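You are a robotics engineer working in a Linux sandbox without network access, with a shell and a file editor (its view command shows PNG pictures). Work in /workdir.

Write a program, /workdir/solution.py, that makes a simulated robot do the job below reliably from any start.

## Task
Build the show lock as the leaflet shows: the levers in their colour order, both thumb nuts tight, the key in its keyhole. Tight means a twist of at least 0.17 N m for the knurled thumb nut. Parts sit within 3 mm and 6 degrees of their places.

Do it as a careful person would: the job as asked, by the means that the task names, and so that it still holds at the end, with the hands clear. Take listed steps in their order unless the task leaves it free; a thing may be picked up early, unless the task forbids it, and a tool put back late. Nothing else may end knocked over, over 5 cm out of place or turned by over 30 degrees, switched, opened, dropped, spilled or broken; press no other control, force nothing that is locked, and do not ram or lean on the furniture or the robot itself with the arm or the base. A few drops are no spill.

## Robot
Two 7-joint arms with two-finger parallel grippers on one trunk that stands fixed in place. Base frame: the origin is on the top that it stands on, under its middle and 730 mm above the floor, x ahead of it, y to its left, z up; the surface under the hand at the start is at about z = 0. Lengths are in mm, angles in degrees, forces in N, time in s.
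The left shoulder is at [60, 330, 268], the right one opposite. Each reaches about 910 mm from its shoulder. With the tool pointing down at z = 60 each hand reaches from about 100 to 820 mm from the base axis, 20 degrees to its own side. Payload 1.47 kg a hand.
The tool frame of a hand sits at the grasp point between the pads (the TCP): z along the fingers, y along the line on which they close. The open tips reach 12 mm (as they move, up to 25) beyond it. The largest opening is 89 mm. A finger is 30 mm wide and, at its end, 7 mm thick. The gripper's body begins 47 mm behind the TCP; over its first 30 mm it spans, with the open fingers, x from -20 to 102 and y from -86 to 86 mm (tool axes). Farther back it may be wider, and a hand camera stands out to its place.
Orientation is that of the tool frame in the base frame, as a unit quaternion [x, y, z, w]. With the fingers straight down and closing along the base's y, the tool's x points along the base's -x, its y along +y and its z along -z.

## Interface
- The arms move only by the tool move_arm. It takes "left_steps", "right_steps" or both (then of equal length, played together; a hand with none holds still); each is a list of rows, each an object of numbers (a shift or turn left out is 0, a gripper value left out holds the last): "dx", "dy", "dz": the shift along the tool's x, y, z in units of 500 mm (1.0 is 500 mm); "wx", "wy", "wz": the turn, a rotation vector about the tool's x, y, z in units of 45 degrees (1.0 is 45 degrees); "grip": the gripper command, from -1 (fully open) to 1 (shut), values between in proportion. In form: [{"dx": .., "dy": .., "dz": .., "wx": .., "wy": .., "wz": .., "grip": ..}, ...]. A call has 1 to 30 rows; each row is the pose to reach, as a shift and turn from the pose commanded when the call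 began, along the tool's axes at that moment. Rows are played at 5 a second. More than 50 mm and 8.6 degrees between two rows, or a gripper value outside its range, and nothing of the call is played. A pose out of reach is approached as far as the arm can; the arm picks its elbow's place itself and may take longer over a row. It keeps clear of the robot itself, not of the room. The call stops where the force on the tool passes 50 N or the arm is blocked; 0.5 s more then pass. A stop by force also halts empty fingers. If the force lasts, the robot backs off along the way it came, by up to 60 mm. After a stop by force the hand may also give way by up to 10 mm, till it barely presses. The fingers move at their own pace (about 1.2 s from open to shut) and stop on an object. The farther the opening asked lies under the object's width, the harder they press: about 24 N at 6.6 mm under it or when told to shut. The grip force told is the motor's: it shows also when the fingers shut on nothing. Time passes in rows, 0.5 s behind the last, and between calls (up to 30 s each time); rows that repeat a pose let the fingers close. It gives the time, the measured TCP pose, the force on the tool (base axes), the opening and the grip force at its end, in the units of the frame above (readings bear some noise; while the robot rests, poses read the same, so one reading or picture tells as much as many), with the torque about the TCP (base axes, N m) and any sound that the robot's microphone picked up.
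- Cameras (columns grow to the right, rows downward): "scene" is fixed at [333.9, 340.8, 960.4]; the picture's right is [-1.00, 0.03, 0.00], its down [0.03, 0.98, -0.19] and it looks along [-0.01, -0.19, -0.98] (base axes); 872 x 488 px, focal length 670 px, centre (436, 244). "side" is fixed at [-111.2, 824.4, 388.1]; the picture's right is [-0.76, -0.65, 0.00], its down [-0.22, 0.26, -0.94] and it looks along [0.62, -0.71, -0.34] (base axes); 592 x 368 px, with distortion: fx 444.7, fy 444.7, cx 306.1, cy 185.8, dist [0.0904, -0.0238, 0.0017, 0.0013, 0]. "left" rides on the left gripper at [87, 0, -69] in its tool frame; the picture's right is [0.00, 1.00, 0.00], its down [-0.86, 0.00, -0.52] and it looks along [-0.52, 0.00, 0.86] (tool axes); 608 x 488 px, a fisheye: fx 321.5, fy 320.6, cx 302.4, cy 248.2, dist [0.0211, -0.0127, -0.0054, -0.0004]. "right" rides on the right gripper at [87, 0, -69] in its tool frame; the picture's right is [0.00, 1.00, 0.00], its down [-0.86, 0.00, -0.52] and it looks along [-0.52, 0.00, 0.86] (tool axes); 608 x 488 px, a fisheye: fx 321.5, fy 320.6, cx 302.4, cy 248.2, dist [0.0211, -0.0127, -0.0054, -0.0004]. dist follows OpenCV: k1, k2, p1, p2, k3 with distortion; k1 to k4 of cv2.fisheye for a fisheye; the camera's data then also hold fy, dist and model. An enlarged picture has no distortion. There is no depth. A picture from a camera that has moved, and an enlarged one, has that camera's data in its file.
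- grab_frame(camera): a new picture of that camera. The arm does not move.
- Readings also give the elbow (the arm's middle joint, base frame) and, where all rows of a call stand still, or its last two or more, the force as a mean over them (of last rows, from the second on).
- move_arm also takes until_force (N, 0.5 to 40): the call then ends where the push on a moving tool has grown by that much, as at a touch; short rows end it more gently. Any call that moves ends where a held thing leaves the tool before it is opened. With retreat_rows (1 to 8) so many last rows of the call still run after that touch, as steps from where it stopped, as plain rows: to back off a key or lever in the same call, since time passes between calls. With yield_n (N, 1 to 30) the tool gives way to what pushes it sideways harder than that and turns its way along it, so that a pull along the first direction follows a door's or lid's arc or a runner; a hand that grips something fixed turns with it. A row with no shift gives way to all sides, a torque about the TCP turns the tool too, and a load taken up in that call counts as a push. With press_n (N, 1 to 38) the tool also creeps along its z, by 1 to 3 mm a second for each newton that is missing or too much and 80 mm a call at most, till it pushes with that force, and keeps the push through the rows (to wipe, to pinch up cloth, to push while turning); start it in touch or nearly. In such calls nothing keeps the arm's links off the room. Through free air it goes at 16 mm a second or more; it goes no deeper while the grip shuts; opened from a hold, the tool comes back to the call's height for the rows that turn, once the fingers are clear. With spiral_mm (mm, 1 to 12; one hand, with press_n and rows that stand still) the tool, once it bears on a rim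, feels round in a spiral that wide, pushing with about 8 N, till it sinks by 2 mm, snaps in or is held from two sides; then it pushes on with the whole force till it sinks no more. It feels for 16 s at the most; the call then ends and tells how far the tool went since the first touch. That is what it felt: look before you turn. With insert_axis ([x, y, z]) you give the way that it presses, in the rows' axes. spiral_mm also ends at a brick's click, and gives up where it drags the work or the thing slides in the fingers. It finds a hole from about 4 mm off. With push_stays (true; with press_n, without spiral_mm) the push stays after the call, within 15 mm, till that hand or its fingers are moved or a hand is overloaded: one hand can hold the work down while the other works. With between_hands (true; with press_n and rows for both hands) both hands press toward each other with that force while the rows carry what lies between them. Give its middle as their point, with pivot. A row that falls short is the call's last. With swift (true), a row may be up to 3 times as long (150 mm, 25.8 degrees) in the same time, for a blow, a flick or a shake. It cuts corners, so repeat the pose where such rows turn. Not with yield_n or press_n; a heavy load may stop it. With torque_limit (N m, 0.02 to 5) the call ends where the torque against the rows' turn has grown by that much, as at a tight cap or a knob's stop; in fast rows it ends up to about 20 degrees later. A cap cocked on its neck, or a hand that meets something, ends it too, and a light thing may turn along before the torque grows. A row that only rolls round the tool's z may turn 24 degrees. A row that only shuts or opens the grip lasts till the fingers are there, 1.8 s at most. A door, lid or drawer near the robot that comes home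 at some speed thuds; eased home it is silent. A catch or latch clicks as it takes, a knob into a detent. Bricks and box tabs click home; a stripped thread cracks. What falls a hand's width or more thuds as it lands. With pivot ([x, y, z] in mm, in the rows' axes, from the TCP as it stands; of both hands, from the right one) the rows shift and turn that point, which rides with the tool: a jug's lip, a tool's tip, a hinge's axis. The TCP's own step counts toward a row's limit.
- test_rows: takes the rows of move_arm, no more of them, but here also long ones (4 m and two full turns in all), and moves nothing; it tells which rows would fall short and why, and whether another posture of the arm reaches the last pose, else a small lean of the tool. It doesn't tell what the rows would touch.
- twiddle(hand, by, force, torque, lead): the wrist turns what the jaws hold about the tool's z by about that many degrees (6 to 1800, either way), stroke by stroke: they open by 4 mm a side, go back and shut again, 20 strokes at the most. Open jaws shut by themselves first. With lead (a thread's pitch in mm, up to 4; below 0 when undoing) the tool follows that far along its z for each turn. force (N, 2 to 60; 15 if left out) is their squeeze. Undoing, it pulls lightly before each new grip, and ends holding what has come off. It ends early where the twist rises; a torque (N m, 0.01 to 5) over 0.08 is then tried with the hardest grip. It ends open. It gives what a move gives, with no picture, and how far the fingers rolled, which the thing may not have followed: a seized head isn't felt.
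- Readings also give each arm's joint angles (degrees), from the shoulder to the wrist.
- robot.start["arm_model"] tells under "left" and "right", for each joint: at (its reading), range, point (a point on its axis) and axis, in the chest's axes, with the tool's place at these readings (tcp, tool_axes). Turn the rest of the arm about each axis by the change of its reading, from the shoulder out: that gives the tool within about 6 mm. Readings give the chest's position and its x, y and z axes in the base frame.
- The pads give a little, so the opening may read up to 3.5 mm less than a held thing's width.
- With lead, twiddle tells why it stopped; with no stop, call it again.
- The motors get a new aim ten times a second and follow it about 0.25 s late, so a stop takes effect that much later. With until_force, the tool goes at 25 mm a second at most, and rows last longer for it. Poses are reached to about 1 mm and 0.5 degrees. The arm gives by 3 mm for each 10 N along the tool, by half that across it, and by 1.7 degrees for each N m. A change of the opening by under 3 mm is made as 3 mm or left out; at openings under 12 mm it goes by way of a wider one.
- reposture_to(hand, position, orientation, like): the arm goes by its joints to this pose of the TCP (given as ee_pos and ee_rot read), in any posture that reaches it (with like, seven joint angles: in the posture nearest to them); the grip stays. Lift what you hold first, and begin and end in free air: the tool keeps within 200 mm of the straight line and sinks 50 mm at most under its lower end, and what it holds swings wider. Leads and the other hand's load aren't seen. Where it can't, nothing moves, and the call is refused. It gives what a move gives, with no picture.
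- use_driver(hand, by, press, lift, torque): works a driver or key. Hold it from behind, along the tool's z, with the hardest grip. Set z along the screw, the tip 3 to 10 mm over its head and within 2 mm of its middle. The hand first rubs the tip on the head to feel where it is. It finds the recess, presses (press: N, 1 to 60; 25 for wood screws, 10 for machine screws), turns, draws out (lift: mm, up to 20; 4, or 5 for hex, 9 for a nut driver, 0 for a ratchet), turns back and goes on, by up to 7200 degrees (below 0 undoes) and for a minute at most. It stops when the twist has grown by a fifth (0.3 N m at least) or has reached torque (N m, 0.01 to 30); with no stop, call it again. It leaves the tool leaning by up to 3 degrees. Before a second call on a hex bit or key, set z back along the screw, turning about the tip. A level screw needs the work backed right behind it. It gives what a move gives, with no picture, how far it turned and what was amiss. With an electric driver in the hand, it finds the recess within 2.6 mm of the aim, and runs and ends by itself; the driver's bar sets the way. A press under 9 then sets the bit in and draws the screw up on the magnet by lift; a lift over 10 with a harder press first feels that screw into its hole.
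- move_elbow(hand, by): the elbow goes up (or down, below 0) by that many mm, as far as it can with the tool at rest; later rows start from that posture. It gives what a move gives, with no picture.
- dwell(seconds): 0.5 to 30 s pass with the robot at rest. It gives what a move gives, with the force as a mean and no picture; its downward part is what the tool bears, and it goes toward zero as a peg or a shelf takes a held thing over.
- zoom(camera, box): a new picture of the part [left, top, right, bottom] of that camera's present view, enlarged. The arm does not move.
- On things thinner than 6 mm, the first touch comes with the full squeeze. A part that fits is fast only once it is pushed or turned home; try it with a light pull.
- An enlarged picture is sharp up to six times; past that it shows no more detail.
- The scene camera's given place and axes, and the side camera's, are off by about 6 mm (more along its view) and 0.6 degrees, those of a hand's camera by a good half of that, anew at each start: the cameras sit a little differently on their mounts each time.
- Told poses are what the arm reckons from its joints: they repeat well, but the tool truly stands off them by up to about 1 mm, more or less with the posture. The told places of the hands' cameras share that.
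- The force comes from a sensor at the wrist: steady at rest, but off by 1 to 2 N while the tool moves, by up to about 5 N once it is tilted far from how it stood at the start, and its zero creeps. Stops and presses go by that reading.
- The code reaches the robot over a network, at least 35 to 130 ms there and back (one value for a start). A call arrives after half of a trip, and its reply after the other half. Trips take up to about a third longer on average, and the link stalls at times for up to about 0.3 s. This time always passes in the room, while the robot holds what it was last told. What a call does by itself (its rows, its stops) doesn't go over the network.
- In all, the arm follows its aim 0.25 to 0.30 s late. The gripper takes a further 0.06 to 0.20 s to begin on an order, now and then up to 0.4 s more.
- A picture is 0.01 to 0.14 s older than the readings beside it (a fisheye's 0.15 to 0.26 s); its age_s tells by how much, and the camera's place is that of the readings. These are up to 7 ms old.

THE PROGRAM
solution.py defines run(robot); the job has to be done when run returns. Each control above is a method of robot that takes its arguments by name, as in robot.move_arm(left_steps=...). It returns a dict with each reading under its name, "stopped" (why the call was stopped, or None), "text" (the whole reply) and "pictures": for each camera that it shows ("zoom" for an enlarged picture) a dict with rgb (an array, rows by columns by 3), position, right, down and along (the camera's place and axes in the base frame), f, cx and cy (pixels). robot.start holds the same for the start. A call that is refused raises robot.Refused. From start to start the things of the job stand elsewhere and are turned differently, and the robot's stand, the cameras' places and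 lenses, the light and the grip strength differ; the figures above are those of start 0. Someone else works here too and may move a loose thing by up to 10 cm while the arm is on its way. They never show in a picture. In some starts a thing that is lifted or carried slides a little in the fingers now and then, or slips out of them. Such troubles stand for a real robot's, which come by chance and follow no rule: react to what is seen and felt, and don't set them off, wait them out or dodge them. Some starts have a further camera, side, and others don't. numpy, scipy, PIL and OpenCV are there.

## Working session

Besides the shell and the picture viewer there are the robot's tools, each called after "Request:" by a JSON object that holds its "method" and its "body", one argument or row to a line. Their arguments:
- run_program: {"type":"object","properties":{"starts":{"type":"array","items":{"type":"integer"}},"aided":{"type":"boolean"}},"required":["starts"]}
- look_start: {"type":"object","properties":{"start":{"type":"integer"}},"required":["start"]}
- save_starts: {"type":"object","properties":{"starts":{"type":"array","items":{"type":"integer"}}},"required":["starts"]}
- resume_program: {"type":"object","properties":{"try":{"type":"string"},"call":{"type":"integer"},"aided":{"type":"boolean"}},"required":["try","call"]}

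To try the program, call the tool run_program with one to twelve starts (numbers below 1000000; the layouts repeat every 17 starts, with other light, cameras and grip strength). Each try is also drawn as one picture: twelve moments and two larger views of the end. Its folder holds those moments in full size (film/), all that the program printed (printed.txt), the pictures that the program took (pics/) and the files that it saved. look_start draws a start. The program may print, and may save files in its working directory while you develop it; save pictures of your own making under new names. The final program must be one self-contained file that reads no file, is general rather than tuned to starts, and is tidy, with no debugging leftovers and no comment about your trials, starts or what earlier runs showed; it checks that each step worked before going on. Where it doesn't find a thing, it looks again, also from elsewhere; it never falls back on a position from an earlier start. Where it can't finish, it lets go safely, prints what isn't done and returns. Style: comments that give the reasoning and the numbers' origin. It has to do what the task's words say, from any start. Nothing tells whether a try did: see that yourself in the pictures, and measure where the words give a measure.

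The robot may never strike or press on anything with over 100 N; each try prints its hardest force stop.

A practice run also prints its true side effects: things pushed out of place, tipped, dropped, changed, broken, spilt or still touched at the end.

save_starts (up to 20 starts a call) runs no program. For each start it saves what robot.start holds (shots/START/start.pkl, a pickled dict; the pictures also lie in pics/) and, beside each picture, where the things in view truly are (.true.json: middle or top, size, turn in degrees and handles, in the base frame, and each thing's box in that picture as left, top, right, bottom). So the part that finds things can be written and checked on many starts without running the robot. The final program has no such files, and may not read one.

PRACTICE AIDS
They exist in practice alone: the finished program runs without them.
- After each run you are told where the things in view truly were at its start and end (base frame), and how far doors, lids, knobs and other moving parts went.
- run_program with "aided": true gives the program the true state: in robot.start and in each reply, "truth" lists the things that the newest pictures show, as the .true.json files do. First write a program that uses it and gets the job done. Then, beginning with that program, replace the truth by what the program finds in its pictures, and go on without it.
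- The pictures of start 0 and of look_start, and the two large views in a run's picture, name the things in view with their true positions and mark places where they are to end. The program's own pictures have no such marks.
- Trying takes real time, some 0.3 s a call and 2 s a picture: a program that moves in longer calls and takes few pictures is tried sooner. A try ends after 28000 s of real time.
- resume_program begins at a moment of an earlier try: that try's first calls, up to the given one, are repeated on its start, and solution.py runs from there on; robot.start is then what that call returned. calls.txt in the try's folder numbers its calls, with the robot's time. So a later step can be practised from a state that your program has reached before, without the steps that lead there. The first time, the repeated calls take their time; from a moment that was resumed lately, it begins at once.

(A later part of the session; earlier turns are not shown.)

```bash
cd /workdir && cat src/45_job.py src/50_table.py
```

```text
# ---------------------------------------------------------------------------------------
# The job: which parts, in what order, where they go and how they are held
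# ---------------------------------------------------------------------------------------

# pose is the tool's in the part's frame; the penalty ranks grips that would all do.
Grip = namedtuple("Grip", "pose width penalty", defaults=(0.0,))
# A place where the pads can close on a part, across its x, y or z, or on a round section.
Pinch = namedtuple("Pinch", "point across width")
X, Y, Z, ROUND = 0, 1, 2, None
ALL_ROUND = range(0, 360, 20)
# Any farther, and the camera (positive tilts) or the gripper's body would meet the table.
TILTS = (0, 15, -15, 25, 35, -30, -45, -55)


def grips(x, y, tip, width, yaws, penalty=0.0):
    """Upright grips with the finger tips at (x, y, tip)."""
    return [Grip(downward(x, y, tip + tip_reach(width), yaw), width, penalty) for yaw in yaws]


def corner_grips(frame, x, z, depth, width, yaws_and_tilts, penalty):
    """Tilted grips. The fingers' lower edge passes through (x, 0, z) and ends depth beyond it."""
    return [Grip(frame @ downward(x, 0, z, yaw, tilt) @ pose(-15 * np.sign(tilt), 0, depth - tip_reach(width)),
                 width, penalty) for yaw, tilt in yaws_and_tilts]


@dataclass(eq=False)
class Part:
    name: str
    shape: Shape
    colour: str
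    patch: tuple             # least and greatest area of that colour, seen from above
    period: int = 360        # it is the same after this turn; 0 if it is round
    rests: tuple = (0,)      # heights at which it waits
    seat: np.ndarray = None  # its place in the case
    entry: float = 0.0       # height of its underside just above what it has to go into or over
    grips: list = field(default_factory=list)    # those that it can be put in with
    pinches: list = field(default_factory=list)  # for moving it to a better place first
    turners: list = field(default_factory=list)  # grips for turning it right side up
    flips: bool = False      # it is the same upside down
    snag: float = 6.0        # least height above its place at which it could get stuck
    pose: np.ndarray = None  # on the table, or in the case once it is seated
    seated: bool = False
    last_seen: np.ndarray = None
    failed: list = field(default_factory=list)   # poses that have been tried in vain
    fumbles: int = 0         # how often in a row it could not be taken

    @property
    def turns(self):
        return range(0, 360, self.period) if self.period else ALL_ROUND

    def failures(self, T):
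        return sum(np.abs(between(T, U)).max() < 15 for U in self.failed)

    def off_upright(self, down):
        """How far it would be from lying as it can be put in from; the key may lie flat."""
        turn = angle(down, -UP)
        return abs(turn - 90) if self.shape is KEY else min(turn, 180 - turn) if self.flips else turn

    def pinch_grips(self):
        """Ways to pinch it however it lies, with the tool tilted about its closing line."""
        floor = self.shape.lowest(self.pose) + 0.8
        for point, across, width in self.pinches:
            point, axis = apply(self.pose, point), self.pose[:3, Z if across is ROUND else across]
            bearing, rise = np.degrees(np.arctan2(axis[1], axis[0])), 90 - angle(axis, UP)
            if across is ROUND:
                sides = product(ALL_ROUND if abs(rise) > 72 else (bearing, bearing + 180), [0])
            else:
                # A slight lean is put right by the pads as they close.
                roll = rise * (abs(rise) > 8)
                sides = [(bearing - 90, roll), (bearing + 90, -roll)] if abs(rise) < 35 else []
            for (yaw, roll), tilt, x in product(sides, TILTS, range(-10, 11, 5)):
                # The point lies x off the pads' middle, and no deeper in than the floor allows.
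                T = pose(*point, yaw, roll=roll) @ downward(0, 0, 0, 0, tilt)
                T = T @ pose(-x, 0, -tip_reach(width))
                deepest = (apply(T, hand_points(width + 2))[:, 2].min() - floor) / -T[2, 2]
                for depth in np.arange(min(9, deepest), min(2.5, point[2] - floor - 0.6), -3):
                    grip = inv(self.pose) @ T @ pose(z=depth)
                    if not self.shape.contains(apply(grip, pad_points(width))).any():
                        yield Grip(grip, width, (abs(tilt) + abs(roll) + abs(x)) / 10 + (9 - depth) / 2)

    def presses(self):
        """Ways to set the shut fingers on top of it."""
        points = apply(self.pose, self.shape.whole.points)
        middle = apply(self.pose, self.shape.balance)
        for spot in [middle, *(0.7 * points + 0.3 * middle)[::len(points) // 8]]:
            under = np.linalg.norm(points[:, :2] - spot[:2], axis=1) < 16
            for yaw, tilt in product(range(0, 360, 30), (0, 25)) if under.any() else ():
                yield from corner_grips(inv(self.pose) @ pose(*spot[:2], 0, yaw), 0, points[under, 2].max(),
                                        0, 0, [(0, tilt)], np.linalg.norm(spot - middle) / 10 + tilt / 5)


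def parts_in_order():
    parts = [
        # No finger fits between latch and wall, so it is held where its head sticks out. Where
        # the robot's own body is in the way there, the hand leans over the case.
        Part("latch bar", LATCH, "steel", (300, 1800), seat=pose(25, 33, FLOOR), entry=RIM + 3,
             grips=grips(43, 0, 3, 13.4, [0]) + corner_grips(pose(), 28, 24, 23, 13.4, [(0, 25)], 6),
             pinches=[Pinch((31, 0, 10), Y, 13.4), Pinch((31, 0, 10), Z, 20),
                      Pinch((37, -4, 10), X, 27.9), Pinch((37, -4, 16), X, 27.9),
                      *(Pinch((x, 0, 4), *side) for x in (-25, 0) for side in ((Y, 5.7), (Z, 8)))]),
        # The pivot stands at the very end of the bolt's slot; 0.3 mm inward gives it room.
        Part("bolt", BOLT, "brass", (1300, 4000), seat=pose(21.7, 2, FLOOR), entry=RIM + 3,
             grips=grips(37.25, 0, 7, 37.4, [90, 270]),
             pinches=[Pinch((30, 0, 10.6), Y, 21.6), Pinch((34, 0, 10.6), Z, 20),
                      Pinch((44, 0, 10.6), Y, 21.6), Pinch((44, 0, 10.6), Z, 20),
                      Pinch((37.2, 0, 11), X, 37.4), Pinch((37.2, 0, 16), X, 37.4),
                      Pinch((0, 0, 1.8), Y, 16)]),
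        # Holding the sleeve 3 mm off centre keeps the fingers from the wall.
        Part("sleeve", SLEEVE, "copper", (50, 600), seat=pose(*KEYWAY, FLOOR), entry=FLOOR + 7,
             grips=grips(0, 3, 13, 15, [90, 270]), flips=True, snag=4,
             pinches=[Pinch((0, 0, z), ROUND, 15) for z in (4.5, 11.5, 18.5)]
             + [Pinch((0, 0, 11.5), Z, 23)]),
        Part("follower", FOLLOWER, "brass", (130, 900), 180, seat=pose(*FOLLOWER_SEAT, FLOOR),
             entry=FLOOR + 7, grips=grips(0, 0, 25.3, 13.6, ALL_ROUND), snag=3.5,
             pinches=[Pinch((0, 0, z), ROUND, 13.6) for z in (3, 25, 29)] + [Pinch((0, 0, 16), Z, 32)])]
    # Levers are held at the window end, where the fingers miss the sleeve. On their ribs the
    # finger tips can reach below them.
    for layer, name in enumerate(("red", "blue", "gold", "green", "purple")):
        parts.append(Part(name + " lever", LEVER, name.replace("gold", "brass"), (700, 2200),
                          rests=(18, 0), seat=pose(-1, 2, FLOOR + 3.55 + 3 * layer), entry=RIM + 3,
                          grips=grips(27, 0, -1.5, 30, [0, 180]) + grips(27, 0, 0.3, 30, [0, 180], 9),
                          pinches=[Pinch((3, 0, 1.5), Y, 30), Pinch((18, 0, 1.5), Y, 30),
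                                   Pinch((-0.2, 0, 1.5), X, 58.5), Pinch((22, 0, 1.5), Z, 3),
                                   Pinch((-15, 0, 1.5), Z, 3)],
                          turners=corner_grips(pose(z=3, roll=180), 23, 0.2, 0, 30,
                                               [(180, 25), (0, -50)], 3)))
    parts += [
        Part("collar", COLLAR, "steel", (40, 330), 0, (18, 0), seat=pose(*PIVOT, FLOOR + 18.55),
             entry=RIM + 3, grips=grips(0, 0, 0.8, 15, ALL_ROUND), flips=True, snag=3,
             pinches=[Pinch((0, 0, 2.5), ROUND, 15), Pinch((0, 0, 2.5), Z, 4.6)]),
        Part("cover", COVER, "black", (130, 750), rests=(18, 9, 0), seat=pose(0, 0, RIM + 0.1),
             entry=STUD_TOP + 3, grips=grips(-4, 10, 8, 17, [0, 180]),
             pinches=[Pinch((-4, 10, 17), ROUND, 17)])]
    parts += [Part("nut", NUT, "brass", (250, 750), 0, seat=pose(*stud, RIM + 4.05),
                   entry=STUD_TOP + 3, grips=grips(0, 0, 4.5, 23, ALL_ROUND),
                   pinches=[Pinch((0, 0, z), ROUND, 23) for z in (6, 11)] + [Pinch((0, 0, 6.5), Z, 13)])
              for stud in STUDS]
    # A key that lies flat is taken across its bow, by a hand that leans before and after.
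    flat = [grip for side in (0, 180) for grip in corner_grips(
        pose(yaw=side, pitch=90), -64.5, -0.9, 0, 25.8, [(180, -45), (180, -55), (0, 35)], 20)]
    # Its weight is all on its bit's side; with its foot that way too, it stands straight.
    return parts + [Part("key", KEY, "steel", (200, 1000), entry=RIM + 8,
                         seat=pose(KEYWAY[0], KEYWAY[1] - 0.5, FLOOR),
                         grips=grips(0, 0, 57, 4, [90, 270]) + flat,
                         pinches=[Pinch((0, 0, 64.5), Y, 25.8), Pinch((0, -4.3, 12), Y, 14.7)])]


# ---------------------------------------------------------------------------------------
# The table from above: where the hand has room, and where a part may be
# ---------------------------------------------------------------------------------------

def disc(size):
    return cv2.getStructuringElement(cv2.MORPH_ELLIPSE, (int(size), int(size)))


def opened(mask, size):
    return cv2.morphologyEx(mask.astype(np.uint8), cv2.MORPH_OPEN, np.ones((size, size))) > 0


def covered(view, uv, things, margin):
    """Which of these picture coordinates the things cover, with a margin in pixels."""
    mask = np.zeros(view.image.shape[:2], np.uint8)
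    for shape, T in things:
        for block in shape.blocks:
            cv2.fillConvexPoly(mask, cv2.convexHull(view.project(apply(T, block)).astype(np.int32)), 1)
    mask = cv2.dilate(mask, disc(2 * margin + 1))
    return cv2.remap(mask, uv.astype(np.float32), None, cv2.INTER_NEAREST) > 0


class TableMap:
    """A plan of the table in cells of a square millimetre."""

    def __init__(self, feet):
        self.grid = plan_grid(330, 150, 0, 430, 610, 1.0)
        self.free = np.zeros(self.grid.shape[:2], bool)
        self.whiteness = np.zeros(self.free.shape, np.int16)
        # How far each cell is from the robot's own feet. They hide and shade the mat round them.
        self.apart = np.min([np.linalg.norm(self.grid[..., :2] - centre, axis=2) - radius
                             for centre, radius in feet], axis=0)

    def add(self, view):
        """Wherever one picture shows the mat, nothing stands; paper is white in most of them."""
        uv = view.project(self.grid)
        rays = self.grid - view.eye
        good = view.covers(uv) & (np.hypot(rays[..., 0], rays[..., 1]) < -1.3 * rays[..., 2])
        good &= ~covered(view, uv, view.blockers, 6)
        rgb, mat = view.colours(uv), mat_colour(view.image)
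        self.free |= opened(coloured(rgb, mat, "mat") & good, 7)
        self.whiteness += good * (2 * coloured(rgb, mat, "steel") - 1)

    def cells(self, points):
        return np.round(points[..., :2] - self.grid[0, 0, :2]).astype(np.int32)

    def on_mat(self, points):
        j, i = np.clip(self.cells(points), 0, np.array(self.free.shape[::-1]) - 1).T
        return self.free[i, j].all()

    def explain(self, shape, T):
        """What the pictures showed here is a known thing, which is drawn wherever it now is."""
        mask = np.zeros(self.free.shape, np.uint8)
        cv2.fillConvexPoly(mask, cv2.convexHull(self.cells(apply(T, shape.corners))), 1)
        mask = cv2.dilate(mask, disc(17)) > 0
        self.whiteness[mask] = 0
        if shape.lowest(T) < 5:
            self.free |= mask

    def room(self, things, clutter):
        """Returns a function: by how many mm (up to 14) do these points miss everything?

        clutter is the height assumed for whatever is neither mat nor known. White paper beyond
        the parts is a leaflet, which rises 1.6 mm for each mm, up to 270 mm.
        """
        white = opened((self.whiteness > 0) & ~self.free & (self.grid[..., 0] > 450), 6)
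        paper = np.cumsum(cv2.dilate(white.astype(np.uint8), np.ones((41, 1))), axis=1) > 0
        slope = np.minimum(1.6 * np.cumsum(paper, axis=1), 270)
        # To the left of the last of the mat, the table has ended.
        table = np.cumsum(self.free[::-1], axis=0)[::-1] > 0
        unknown = opened(table & ~self.free, 3) & (self.apart > 30)
        heights = np.where(self.apart < 0, 999, np.maximum(slope, clutter) * unknown).astype(np.float32)
        for shape, T in things:
            for prism, block in zip(shape.prisms, shape.blocks):
                corners = apply(T, block)
                cells = self.cells(corners)
                upright = lean_of(T @ prism.frame) < 10
                line = cells[len(cells) // 2:] if upright else cv2.convexHull(cells)
                layer = cv2.fillPoly(np.zeros_like(heights), [line], corners[:, 2].max())
                heights = np.maximum(heights, layer)
        margins = np.array([0, 1, 2, 4, 8, 14])
        layers = np.array([cv2.dilate(heights, disc(2 * m + 1)) for m in margins])

        def room(points):
            j, i = np.clip(self.cells(points), 0, np.array(heights.shape[::-1]) - 1).T
            # Finger tips may just graze what they stand over; the arm gives that much.
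            return margins[(points[:, 2] + 0.5 > layers[:, i, j]).all(1)].max(initial=-1)
        return room


def colour_mark(shape):
    """The point of an upright shape that the middle of its patch of colour shows."""
    return {CASE: (0, 0, 30), BLOCK: (0, 0, 30), COVER: (-4, 10, 16), LATCH: (10, 0, 12),
            BOLT: (6, 0, 12)}.get(shape, (0, 0, 0.6 * shape.high[2]))


def patches(view, part, lookalikes=(), fallen=False):
    """Places where the picture shows about as much of the part's colour as the part has.

    A fallen part may show much less of it, and lie on anything.
    """
    cell, half = 1.2, 0.8 * view.eye[2]
    grid = plan_grid(*view.eye[:2], part.rests[0] + colour_mark(part.shape)[2], half, half, cell)
    uv = view.project(grid)
    seen = view.covers(uv) & (np.linalg.norm(grid[..., :2] - view.eye[:2], axis=2) < half)
    seen &= ~covered(view, uv, view.blockers, 6)
    rgb, mat = view.colours(uv), mat_colour(view.image)
    ground, wood = coloured(rgb, mat, "mat"), coloured(rgb, mat, "wood")
    mask = coloured(rgb, mat, part.colour) & ~ground & seen & ~covered(view, uv, lookalikes, 2)
    mask = cv2.morphologyEx(opened(mask, 2).astype(np.uint8), cv2.MORPH_CLOSE,
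                            disc(7 if part.shape.radius > 35 and part.colour == "steel" else 3))
    # Things lie on the mat or on wooden rests; the leaflet's pictures do not.
    ground |= wood & (len(part.rests) > 1 or fallen)
    ground |= coloured(rgb, mat, "black") & fallen
    _, labels, stats, centres = cv2.connectedComponentsWithStats(mask)
    cut = set(labels[cv2.dilate((~seen).astype(np.uint8), disc(5)) > 0])
    least, most = np.multiply(part.patch, (0.3, 1.5) if fallen else 1) / cell ** 2
    found = []
    for label, (_, _, width, depth, count) in enumerate(stats):
        compact = max(width, depth) * cell < 2 * part.shape.radius + part.shape.high[2] + 4
        if label not in cut and compact and least < count < most:
            spot = grid[0, 0] + np.r_[centres[label] * cell, 0]
            near = (np.linalg.norm(grid - spot, axis=2) < part.shape.radius + 25) & seen
            if ground[near].mean() > (0.15 if fallen else 0.3):
                found.append(spot)
    return sorted(found, key=lambda spot: np.linalg.norm(spot - view.eye))


def yaw_step(shape):
    """Between turns so close together, the part's ends move by less than 3 mm."""
    return np.clip(150 / shape.radius, 2.5, 10)


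def recognise(part, view, spot):
    """Tries the part upright, at every turn and resting height, about the spot of its colour."""
    shape, mark, fits = part.shape, colour_mark(part.shape), []
    for rest in part.rests:
        # The cover may have slid half off its rest.
        leans = [(12, 0), (-12, 0), (0, 14), (0, -14)] if rest == 9 else [(0, 0)]
        poses = [pose(*view.along(spot, rest + mark[2]), yaw, *lean) @ inv(pose(*mark))
                 for yaw in np.arange(0, part.period or 1, yaw_step(shape)) for lean in leans]
        starts = search(shape, view, poses, 6 + 0.15 * shape.radius, 4)
        fits.append(best_fit(shape, starts, [view], lying_freedom(shape)))
    return max(fits, key=lambda f: f.score)


@cache
def attitudes(part, level):
    """Directions of the part that may point down, on level ground or else anywhere."""
    # A spiral spreads them evenly, 20 degrees apart.
    z, a = np.linspace(-1, 1, 101), 2.4 * np.arange(101)
    chosen = []
    for down in np.c_[np.sqrt(1 - z * z) * np.cos(a), np.sqrt(1 - z * z) * np.sin(a), z]:
        down = part.shape.settles(down) if level else down
        # Long things do not come to rest on end, nor the cover with its knob down.
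        on_end = np.ptp(part.shape.corners @ down) > 75 or part.shape is COVER and down[2] > 0
        if not on_end and all(angle(apply(pose(yaw=turn), down), other) > 12
                              for other in chosen for turn in part.turns):
            chosen.append(down)
    return chosen


def recognise_fallen(part, view, spot, known, level):
    """Tries the part in those attitudes, on whatever is known to be there."""
    shape, ray = part.shape, np.array([view.along(spot, z) for z in range(70, 0, -1)])
    floor = max(ray[other.contains(apply(inv(T), ray)), 2].max(initial=0) for other, T in known)
    poses = []
    for down in attitudes(part, level):
        T = shape.laid(pose(), down)
        centre = apply(T, shape.centre)
        poses += [pose(*view.along(spot, floor + centre[2]), yaw) @ pose(*-centre) @ T
                  for yaw in np.arange(0, 360, 1.5 * yaw_step(shape))]
    starts = search(shape.whole, view, poses, 10 + 0.6 * shape.radius, 12)
    return best_fit(shape.whole, starts, [view], (9, 9, 9, 12, 12, 12), 3,
                    [thing for thing in known if thing[0] is not COVER])


def lying_freedom(shape):
    """A thing at rest may have shifted and turned, but hardly risen or tipped."""
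    if shape is COVER:
        return 9, 9, 9, 9, 9, 9
    return 9, 9, (5 if shape is CASE else 0.5), 0.3, 0.3, 9
```

```bash
cd /workdir && cat src/60_bench.py
```

```text
# ---------------------------------------------------------------------------------------
# Finding things
# ---------------------------------------------------------------------------------------

# Spots that the left camera looks down on, with the wrist's twist. The first six cover the
# table; the others show it again from other sides.
LOOKOUTS = [(300, 180, 135), (270, 400, 135), (470, 370, 135), (470, 140, 135), (430, -70, 90),
            (250, -40, 135), (250, 130, -120), (350, -120, -90), (430, 120, -120),
            (420, 330, -120), (290, 340, -120), (330, 230, 90)]
SURE = 0.68    # wrong shapes and wrong turns score under 0.6, right ones over 0.75
LIKELY = 0.55  # enough for a thing that is expected just there


class Bench:
    """Knows where everything is, and looks again when it does not."""

    def __init__(self, robot):
        readings = dict(robot.start)
        self.left, self.right = Arm(robot, "left", readings), Arm(robot, "right", readings)
        self.arms, self.active = (self.left, self.right), self.right
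        self.case = Part("case", CASE, "black", (7000, 19000))
        self.block = Part("key's block", BLOCK, "wood", (1200, 3800))
        self.parts = parts_in_order()
        self.key, self.levers = self.parts[-1], [p for p in self.parts if p.shape is LEVER]
        self.ribs = {}
        self.held = None    # the grip on the part in the active hand
        self.ending = None  # how that part is to go in
        self.case_lost = False
        self.current, self.done = self.case, []
        # The arms' feet, and the camera's post between them.
        self.map = TableMap([(self.left.shoulder[:2], 62), (self.right.shoulder[:2], 62),
                             ((0, 0), 52)])
        self.chance = np.random.default_rng(0)

    # --- what is known

    def where(self, part):
        return self.case.pose @ part.pose if part.seated else part.pose

    def things(self, but=None):
        """Shapes and poses of all that is known."""
        return [(p.shape, self.where(p)) for p in [self.case, self.block, *self.parts]
                if p is not but and p.pose is not None]

    def hiders(self, but=None):
        """Those that hide what is behind them; the cover is clear."""
        return [(shape, T) for shape, T in self.things(but) if shape is not COVER]

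    def ribs_and_things(self, but=None):
        return self.things(but) + [(RIB, T) for T in self.ribs.values()]

    def note(self, part, T):
        if part.flips and T[2, 2] < -0.5:
            T = T @ pose(z=2 * part.shape.centre[2], pitch=180)
        part.pose, part.last_seen = T, apply(T, part.shape.centre)
        if part.shape is LEVER and abs(T[2, 3] - 18) < 1 and lean_of(T) < 2:
            self.ribs[part] = raised(T, -T[2, 3])

    # --- the arms

    def park(self, arm):
        if arm is self.left:
            # Its shoulder bulges to one side; swung round, it lets the right hand near its foot.
            arm.retire(55, swing=110)
        else:
            arm.retire(-25)

    def use(self, arm):
        """One arm works at a time; the other waits off to its side."""
        if arm is not self.active:
            self.park(self.active)
            self.active = arm
        if not self.held:
            arm.unwind()
        if not arm.calibrated and self.case.pose is not None:
            self.calibrate(arm)

    def calibrate(self, arm):
        """Finds the camera's true place: only from there does the case seem to keep still."""
        told, seen = [], []
        # Were the case always in mid-picture, its turn could not be told from the camera's.
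        for twist, dx, dy in ((140, 50, 0), (70, 0, 50), (0, 50, -50), (-70, 0, -50), (-140, 50, 50)):
            spots = [(self.case.pose[:3, 3] + [side * dx, side * dy, 30], 250, twist, tilt)
                     for tilt, side in ((-10, 1), (-10, -1), (-28, 1), (10, -1))]
            if any(arm.aim(*spot) for spot in spots):
                view = arm.look_closely(apply(self.case.pose, CASE.corners), 14)
                start = search(CASE, view, [self.case.pose @ pose(yaw=a) for a in (-2, 0, 2)], 20)[0]
                found = self.fit_case(view.nearer_and_farther(CASE, start, range(-14, 15, 2)), view,
                                      (20, 20, 20, 2, 2, 5))
                if found.score > SURE:
                    told.append(view.told)
                    seen.append(inv(view.pose) @ found.pose)

        def misfit(v):
            # A degree counts as 2 mm. The last terms: the case stands on the table, and the
            # camera is within some 4 mm and 0.4 degrees of its told place.
            fix, case = step(v[:6]), self.case.pose @ step(v[6:])
            return np.concatenate([between(case, T @ fix @ S) * [1, 1, 1, 2, 2, 2]
                                   for T, S in zip(told, seen)]
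                                  + [[0.3 * case[2, 3]], 0.04 * v[:3], 0.4 * v[3:6]])

        while len(told) >= 3:
            solved = least_squares(misfit, np.zeros(12))
            errors = np.abs(solved.fun[:6 * len(told)])
            if errors.max() < 1.2:
                arm.fix, arm.calibrated = step(solved.x[:6]), True
                return self.note(self.case, self.case.pose @ step(solved.x[6:]))
            del told[errors.argmax() // 6], seen[errors.argmax() // 6]
        raise self.lose_case(f"the {arm.side} camera could not be calibrated on the case")

    # --- searching

    def scan(self, arm, wanted):
        """Looks for the wanted things, upright, from where the arm is."""
        view = arm.look()
        if arm.calibrated:
            self.map.add(view)
        for part in wanted:
            for spot in patches(view, part):
                taken = any(np.linalg.norm(apply(T, shape.centre)[:2] - spot[:2]) < 14
                            for shape, T in self.things() if shape not in (CASE, COVER))
                if part.pose is None and not taken:
                    close = arm.look_closely(spot[None], 1.25 * part.shape.radius + 10)
                    found = recognise(part, close, spot)
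                    if found.score > SURE:
                        self.note(part, found.pose)

    def tour(self, lookouts):
        """Takes the left camera over one spot after another."""
        for x, y, twist in lookouts:
            self.use(self.left)
            if self.left.aim(np.array([x, y, 0.0]), 380, twist, -28):
                yield

    def look_round(self, point, distance, apart_from=None):
        """Takes the camera to one side of the point after another, never twice to the same spot."""
        arm = self.active
        for twist in sorted((130, 50, 0, -50, -130), key=lambda t: abs(t - arm.polar(arm.pose)[3])):
            twist += self.chance.uniform(-15, 15)
            tilts = (-20, 0, -35, 20) if apart_from is None else (-5, -20, 20)
            if any(arm.aim(point, distance, twist, tilt, apart_from) for tilt in tilts):
                yield

    def survey(self, wanted, at_least):
        for n, _ in enumerate(self.tour(LOOKOUTS), 1):
            self.scan(self.left, [p for p in wanted if p.pose is None])
            if n >= at_least and all(p.pose is not None for p in wanted):
                break
        for shape, T in self.ribs_and_things():
            self.map.explain(shape, T)

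    def find(self, part):
        """Looks for a thing that is not where it was: first about there, then everywhere."""
        part.pose = None
        if part is self.key and self.find_key_in_block():
            return
        last = np.r_[LOOKOUTS[0][:2], 0] if part.last_seen is None else part.last_seen * [1, 1, 0]
        lookouts = sorted(LOOKOUTS, key=lambda spot: np.linalg.norm(spot[:2] - last[:2]))
        for n, _ in enumerate(chain(self.look_round(last, 300), self.tour(lookouts))):
            if self.hunt(part, last, thorough=n > 0):
                return
        raise Trouble(f"the {part.name} is nowhere to be seen")

    def hunt(self, part, last, thorough):
        """Looks for a part that may have fallen, from where the arm is."""
        arm, known, guesses = self.active, self.ribs_and_things(part), []
        lookalikes = [(p.shape, self.where(p)) for p in self.parts
                      if p.colour == part.colour and p.pose is not None]
        spots = patches(arm.look(), part, lookalikes, fallen=True)
        spots = sorted(spots, key=lambda spot: np.linalg.norm(spot - last))[:3]
        if part.shape in (COVER, KEY) and np.linalg.norm(last - self.case.pose[:3, 3]) < 90:
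            # If these drop into their places, the one's colour is lost and the other stands on end.
            T = self.case.pose @ part.seat
            view = arm.look_closely(apply(T, part.shape.corners), 10)
            shape = view.model(part.shape, T)
            starts = search(shape, view, [T @ pose(yaw=a) for a in range(-12, 13, 3)], 8, 3)
            guesses.append((best_fit(shape, starts, [view], [5] * 6, 2.5, self.hiders(part)), view))
            spots.append(apply(T, part.shape.centre))
        elif thorough and part.shape is not LEVER and np.linalg.norm(arm.pose[:2, 3] - last[:2]) < 200:
            # On another part of its own colour it makes no patch.
            spots.append(last + [0, 0, FLOOR])
        for spot in spots:
            if any(found.score > SURE + 0.1 for found, _ in guesses):
                break
            view = arm.look_closely(spot[None], 1.6 * part.shape.radius + 14)
            found = recognise_fallen(part, view, spot, known, level=True)
            if found.score < SURE + 0.1 and thorough and np.linalg.norm(spot - last) < 200:
                found = max(found, recognise_fallen(part, view, spot, known, level=False),
                            key=lambda f: f.score)
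            guesses.append((found, view))
        return any(found.score > LIKELY and self.confirm(part, found.pose, view)
                   for found, view in sorted(guesses, key=lambda guess: -guess[0].score))

    def confirm(self, part, T, first):
        """One picture tells the ray on which a part lies, a second from aside how far along."""
        arm, shape, centre = self.active, part.shape, apply(T, part.shape.centre)
        if any(p is not part and p.shape is shape and p.pose is not None and shape is not LEVER
               and np.linalg.norm(apply(self.where(p), shape.centre) - centre) < 12 for p in self.parts):
            return False
        starts = first.nearer_and_farther(shape, T, range(-24, 25, 3))
        for _ in islice(self.look_round(centre, 200, first.eye), 3):
            second = arm.look_closely(np.vstack([apply(U, shape.corners) for U in starts]), 5)
            T, score = best_fit(shape.whole, starts, [first, second], [9] * 6, 2.5, self.hiders(part))
            if score > SURE:
                self.note(part, shape.settled(T))
                return True
        return False

    def lose_case(self, why):
        self.case_lost = True
        return Trouble(why)

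    def find_case(self):
        """With parts in it the case's colour is no guide, but it cannot have gone far."""
        arm, (x, y), yaw = self.active, self.case.pose[:2, 3], yaw_of(self.case.pose)
        freedom = 9, 9, 5, 0.5, 0.5, 5
        for _ in self.look_round(np.array([x, y, 0]), 380):
            view, starts = arm.look(), []
            for dx, dy in product((-75, 0, 75), repeat=2):
                poses = [pose(x + dx, y + dy, 0, yaw + a) for a in np.arange(-80, 81, 2.5)]
                starts += search(CASE, view, poses, 40, 2)
            rough = max((self.fit_case([T], view, freedom) for T in starts), key=lambda f: f.score)
            view = arm.look_closely(apply(rough.pose, CASE.corners), 14)
            found = self.fit_case(view.nearer_and_farther(CASE, rough.pose, range(-8, 9, 2)), view,
                                  freedom)
            if found.score > SURE:
                self.case_lost = False
                return self.note(self.case, found.pose)
        raise Trouble("the case is nowhere to be seen")

    def find_key_in_block(self):
        """That is where it waits, and where it falls back to if it slips early."""
        for _ in range(2):
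            if self.block.pose is None:
                self.find(self.block)
            for _ in islice(self.look_round(apply(self.block.pose, KEY.centre), 230), 3):
                if self.look_at_key(self.active):
                    return True
            if self.look_at_loose(self.active, self.block):
                return False
            self.block.pose = None
        return False

    # --- measuring

    def look_at_key(self, arm):
        """Measures the key in its block, which shows its turn better than it does itself."""
        corners = np.vstack([BLOCK.corners, apply(KEY_IN_BLOCK, KEY.corners)])
        view = arm.look_closely(apply(self.block.pose, corners), 8)
        if not self.measure_loose(self.block, view):
            return False
        T = self.block.pose @ KEY_IN_BLOCK
        found = fit(view.model(KEY, T), T, [view], (1, 1, 1, 2, 2, 5), 2.5, self.hiders(self.key))
        if found.score > LIKELY:
            self.note(self.key, T)
        return found.score > LIKELY

    def look_at_loose(self, arm, part):
        """Measures a loose part from close by; False if it has gone."""
        if part is self.key and self.block.pose is not None and np.allclose(
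                part.pose, self.block.pose @ KEY_IN_BLOCK):
            return self.look_at_key(arm)
        return self.measure_loose(part, arm.look_closely(apply(part.pose, part.shape.corners), 10))

    def measure_loose(self, part, view):
        T, shape = part.pose, view.model(part.shape, part.pose)
        middle = pose(*apply(T, shape.centre))
        turned = [middle @ pose(yaw=a) @ inv(middle) @ T for a in (-3, 0, 3)]
        found = best_fit(shape, [T] + search(shape, view, turned, 8, 2), [view],
                         lying_freedom(part.shape), 2.5, self.hiders(part))
        if found.score > LIKELY + 0.05:
            self.note(part, found.pose)
        return found.score > LIKELY + 0.05

    def fit_case(self, starts, view, freedom, held=()):
        # The cover's own edges would be taken for those of the walls below it.
        contents = [(p.shape, starts[0] @ p.pose) for p in self.parts if p.seated]
        return best_fit(CASE, starts, [view], freedom, 2, contents + list(held))

    def look_at_case(self, arm, held=()):
        """Measures the case with this arm's camera, from where the arm is."""
        view, freedom = arm.look(), (3, 3, 0.15, 0.1, 0.1, 2)
        T = pose(*self.case.pose[:2, 3], 0, yaw_of(self.case.pose))
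        found = self.fit_case([T], view, freedom, held)
        if found.score < SURE:
            starts = search(CASE, view, [T @ pose(yaw=a) for a in range(-8, 9, 2)], 15, 3)
            found = self.fit_case([found.pose] + starts, view, freedom, held)
        if found.score < LIKELY:
            raise self.lose_case("the case is not where it was")
        self.note(self.case, found.pose)

    def look_at_seated(self, arm, part):
        """The part's pose in the case, or None if it is not about where it is expected."""
        T = self.where(part)
        view = arm.look_closely(apply(T, part.shape.corners), 8)
        shape = view.model(part.shape, T)
        # A nut can only be higher or lower on its stud; the others were felt to be down.
        freedom = {NUT: (0.3, 0.3, 4, 0.5, 0.5, 1), KEY: (1, 1, 1, 3, 3, 3)}.get(
            part.shape, (2, 2, 0.5, 0.5, 0.5, 3))
        options = [view], freedom, 2, self.hiders(part)
        found = fit(shape, T, *options)
        if found.score < SURE:
            starts = search(shape, view, [T @ pose(yaw=a) for a in range(-12, 13, 3)], 8, 3)
            found = best_fit(shape, [found.pose] + starts, *options)
        return inv(self.case.pose) @ found.pose if found.score > LIKELY else None

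    def look_at_held(self, arm, part, grip, lifted=True):
        """The grip as it really is; the pads fix three of its six freedoms.

        One picture hardly tells x from z. Before the lift z is known, as the part still lies
        there; after it, what changes is that the part sinks or swings.
        """
        T = arm.pose @ inv(grip.pose)
        view = arm.look_closely(apply(T, part.shape.corners), 7)
        shape, pads = view.model(part.shape, T), grip.pose @ pose(z=tip_reach(grip.width) - 6)
        spin = 6 if part.shape.radius < 20 or part.shape is COVER else 0.7
        freedom = (0.2, 0.4, 2, 0.5, 1.5, spin) if lifted else (2, 0.5, 0.3, 0.7, 0.5, spin)
        options = dict(others=self.hiders(part), axes=pads)
        found = fit(shape, T, [view], freedom, 2, **options)
        if found.score < SURE or np.abs(between(T @ pads, found.pose @ pads))[:3].max() > 1.5:
            slid = [T @ pads @ pose(x, 0, z, pitch=pitch) @ inv(pads)
                    for x, z, pitch in product((-3, 0, 3), (0, 3, 6), (-20, -10, 0, 10, 20))]
            other = best_fit(shape, slid, [view], (1, 0.5, 5, 0.5, 8, spin), **options)
            found = other if other.score > found.score + 0.08 else found
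        if found.score < 0.45:
            raise Trouble(f"the {part.name} is not in the fingers as it should be")
        return grip._replace(pose=inv(found.pose) @ arm.pose)
```

```bash
cd /workdir && cat src/65_plan.py
```

```text
# ---------------------------------------------------------------------------------------
# Planning: which arm, which grip, and by way of which place
# ---------------------------------------------------------------------------------------

LATCH_OUT = 13.0  # the latch goes in this far out, so that the fingers stay outside the wall
SLACK = 10.0      # the fingers come down this much wider than the part
SNUG = 5.0        # or this much, where there is no more room
CLUTTER = 18.0    # the rests are this high; few other things on the mat are higher

Plan = namedtuple("Plan", "cost arm grip gap target", defaults=(None,))


def hover(T):
    """Where the hand waits and looks: 115 mm off, partly above and partly behind."""
    return raised(T @ pose(z=-69), 46)


def lift(part, T):
    """The way up with a part, slowly off its rest; the key has to leave its block as well."""
    return raised(T, 12), raised(T, 46 if part.shape is KEY else 13), hover(T)


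def pushing(grip, out):
    """The shut fingers, leaning as in that grip, with their edge this far from the latch's nose."""
    # The nose, at y = -6, meets the middle of one finger, 16 mm above its tip.
    return downward(51 + out, -2.5, 20, 0, 180 - lean_of(grip.pose)) @ pose(-15, 0, 16 - tip_reach(0))


def release(part, grip):
    """The best attitude in which to let a held part go: cost, pose, and its pose at rest.

    Best is to end upright, with little to topple and little to fall once the hand is down.
    """
    shape, hand = part.shape, apply(grip.pose, hand_points(grip.width + SNUG))
    attitudes = [np.eye(4)] + [pose(pitch=180)] * part.flips
    attitudes += [downward(0, 0, 0, 0, tilt) @ inv(grip.pose) for tilt in range(-80, 61, 5)]
    options = []
    for T in attitudes:
        if lean_of(T @ grip.pose) > 99:
            down = shape.settles(-T[2, :3])
            low = min(shape.lowest(T), apply(T, hand)[:, 2].min())
            cost = part.off_upright(down) / 3 + angle(-T[2, :3], down) / 8 + shape.lowest(T) - low
            T = pose(*-apply(T, shape.centre)[:2], -low) @ T
            options.append((cost, T, down))
    cost, T, down = min(options, key=lambda option: option[0])
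    return cost, T, shape.laid(T, down)


class Planner(Bench):
    def endings(self, part):
        """Every way to put the part in that leaves the hand room."""
        # The grips are made to fit the inside of the case; only the key's lean over it.
        room = self.map.room([(shape, T) for shape, T in self.things(part) if part is self.key
                              or np.linalg.norm((T - self.case.pose)[:2, 3]) > 70], 0)
        for arm, grip, turn in product(self.arms, part.grips, part.turns):
            target = part.seat @ pose(LATCH_OUT * (part.shape is LATCH), yaw=turn)
            T = self.case.pose @ target @ grip.pose
            if room(apply(T, hand_points(grip.width))) >= 2:
                cost = 1.5 * arm.strain(T) + grip.penalty + 4 * part.failures(T)
                yield Plan(cost, arm, grip, grip.width + SNUG, target)

    def approaches(self, part):
        """Returns a function: the ways in which the arms can come at the part with a grip."""
        room, wary = (self.map.room(self.ribs_and_things(part), height) for height in (CLUTTER, 45))

        def ways(grip):
            T = part.pose @ grip.pose
            # Shutting a little too far shows whether anything else would be caught as well.
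            if lean_of(T) < 122 or room(apply(T, hand_points(max(0, grip.width - 2)))) < 0:
                return []
            options = []
            for slack, tightness in ((SLACK, 0), (SNUG, 2)) if grip.width else ((0, 0),):
                points = hand_points(grip.width + slack)
                points = np.vstack([apply(T @ pose(z=-back), points) for back in (0, 15, 40)])
                if (margin := room(points)) >= 0:
                    options.append((16 / (2 + margin) + tightness + 4 * (wary(points) < 0), slack))
            if not options:
                return []
            cost, slack = min(options)
            return [Plan(cost + 8 * part.failures(T) + arm.strain(T) + 3 * (arm is not self.active),
                         arm, grip, grip.width + slack) for arm in self.arms if arm.strain(T) < np.inf]
        return ways

    def can_work(self, arm, part, T, gap):
        """The robot keeps clear of its own left foot, so toward that a little must be to spare."""
        toward = self.left.shoulder[:2] - T[:2, 3]
        if np.linalg.norm(toward) < 220 and abs(arm.gap - gap) > 3.5:
            # Reach is tested with the fingers as they stand.
            arm.set_gap(gap)
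        return arm.reaches(hover(T), T, pose(*2 * unit(toward)) @ T, *lift(part, T))

    def first_in_reach(self, part, plans, stations):
        """The cheapest plan whose stations, each a pose and a gap, its arm can reach."""
        plans, tested = sorted((p for p in plans if p.cost < np.inf), key=lambda p: p.cost), {}
        for arm in dict.fromkeys(p.arm for p in plans):
            self.use(arm)
            for plan in [p for p in plans if p.arm is arm][:150]:
                for T, gap in stations(plan):
                    key = arm.side, (np.round(T, 2) + 0.0).tobytes()
                    if key not in tested:
                        tested[key] = self.can_work(arm, part, T, gap)
                    if not tested[key]:
                        break
                else:
                    return plan
        return None

    def plan(self, part):
        """How to take the part, if it can be; without a target it has to be moved first."""
        def at_part(plan):
            return [(part.pose @ plan.grip.pose, plan.gap)]

        def at_case(plan):
            push = self.case.pose @ part.seat @ pushing(plan.grip, LATCH_OUT + 5), 0
            return ([(self.case.pose @ plan.target @ plan.grip.pose, plan.grip.width + SNUG)]
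                    + [push] * (part.shape is LATCH))

        ways, endings = self.approaches(part), list(self.endings(part))
        direct = [way._replace(cost=way.cost + ending.cost, target=ending.target)
                  for ending in endings for way in ways(ending.grip) if way.arm is ending.arm]
        self.ending = self.first_in_reach(part, direct, lambda plan: at_part(plan) + at_case(plan))
        if self.ending:
            return self.ending
        self.ending = self.first_in_reach(part, endings, at_case)
        if not self.ending:
            raise Trouble(f"no arm can reach the place of the {part.name}")
        moves = []
        for grip in chain(part.pinch_grips(), part.turners):
            if options := ways(grip):
                extra = grip.penalty + release(part, grip)[0]
                moves += [way._replace(cost=way.cost + extra) for way in options]
        return self.first_in_reach(part, moves, at_part)

    def plan_drag(self, part, goal):
        """Where to set the shut fingers on the part, to draw it along to that pose."""
        ways, room = self.approaches(part), self.map.room(self.ribs_and_things(part), CLUTTER)
        track = [part.pose @ step(share * between(part.pose, goal)) for share in (0, 0.5, 1)]
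        plans = [way._replace(cost=way.cost + grip.penalty) for grip in part.presses()
                 if min(room(apply(T @ grip.pose, hand_points(0))) for T in track) >= 0
                 for way in ways(grip)]
        return self.first_in_reach(part, plans, lambda p: [(T @ p.grip.pose, 0) for T in track[::2]])

    def ways_out(self, part):
        """Poses close by at which a hemmed-in part would lie more in the open, the best first."""
        room = self.map.room(self.ribs_and_things(part), CLUTTER)
        points = apply(part.pose, part.shape.whole.points)

        def openness(v):
            return self.chance.uniform(0, 4) + sum(
                min(margin, 8) + 8 * (margin >= 0) for share, up in product((0.3, 0.6, 1), (1, 4, 10))
                for margin in [room(points + share * v + [0, 0, up])])

        shifts = [apply(pose(yaw=a), [length, 0, 0]) for a in range(0, 360, 30) for length in (15, 30)]
        return [pose(*v) @ part.pose for v in sorted(shifts, key=openness, reverse=True)[:4]]

    def free_place(self, arm, part):
        """Where on the mat this arm can let the part go, and how the part will lie there."""
        room, grip, then = self.map.room(self.ribs_and_things(part), 45), self.held, self.ending
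        _, T, resting = release(part, grip)
        tool, next_tool = T @ grip.pose, resting @ then.grip.pose
        points = [apply(U, part.shape.points[::6]) * [1, 1, 0] for U in (T, resting)]
        points.append(apply(tool, hand_points(grip.width + SLACK)))
        upright = lean_of(resting) < 10
        if upright:
            points.append(apply(next_tool, hand_points(then.grip.width + SLACK)))
        points, options = np.vstack(points).clip((-np.inf, -np.inf, 0)), []
        for x, y in product(range(160, 480, 20), range(-140, 500, 20)):
            if room(np.array([[x, y, 0]])) == 14 and self.map.on_mat(np.array([[x, y + 90, 0]])):
                for place in (pose(x, y, 0, yaw) for yaw in range(0, 360, 30)):
                    margin = room(apply(place, points))
                    if margin >= 4:
                        cost = arm.strain(place @ tool) + 24 / margin + 4 * part.failures(place)
                        cost += then.arm.strain(place @ next_tool if upright else place @ tool)
                        # Both arms are at ease from 230 mm off the left foot.
                        cost += max(0, 230 - np.linalg.norm((x, y) - self.left.shoulder[:2])) / 10
                        options.append((cost + np.linalg.norm((place - arm.pose)[:2, 3]) / 300, place))
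        for _, place in sorted(options, key=lambda option: option[0])[:60]:
            if arm.reaches(hover(place @ tool), place @ tool):
                part.failed.append(place)
                return place @ T, place @ resting
        raise Trouble(f"there is no free place for the {part.name}")
```

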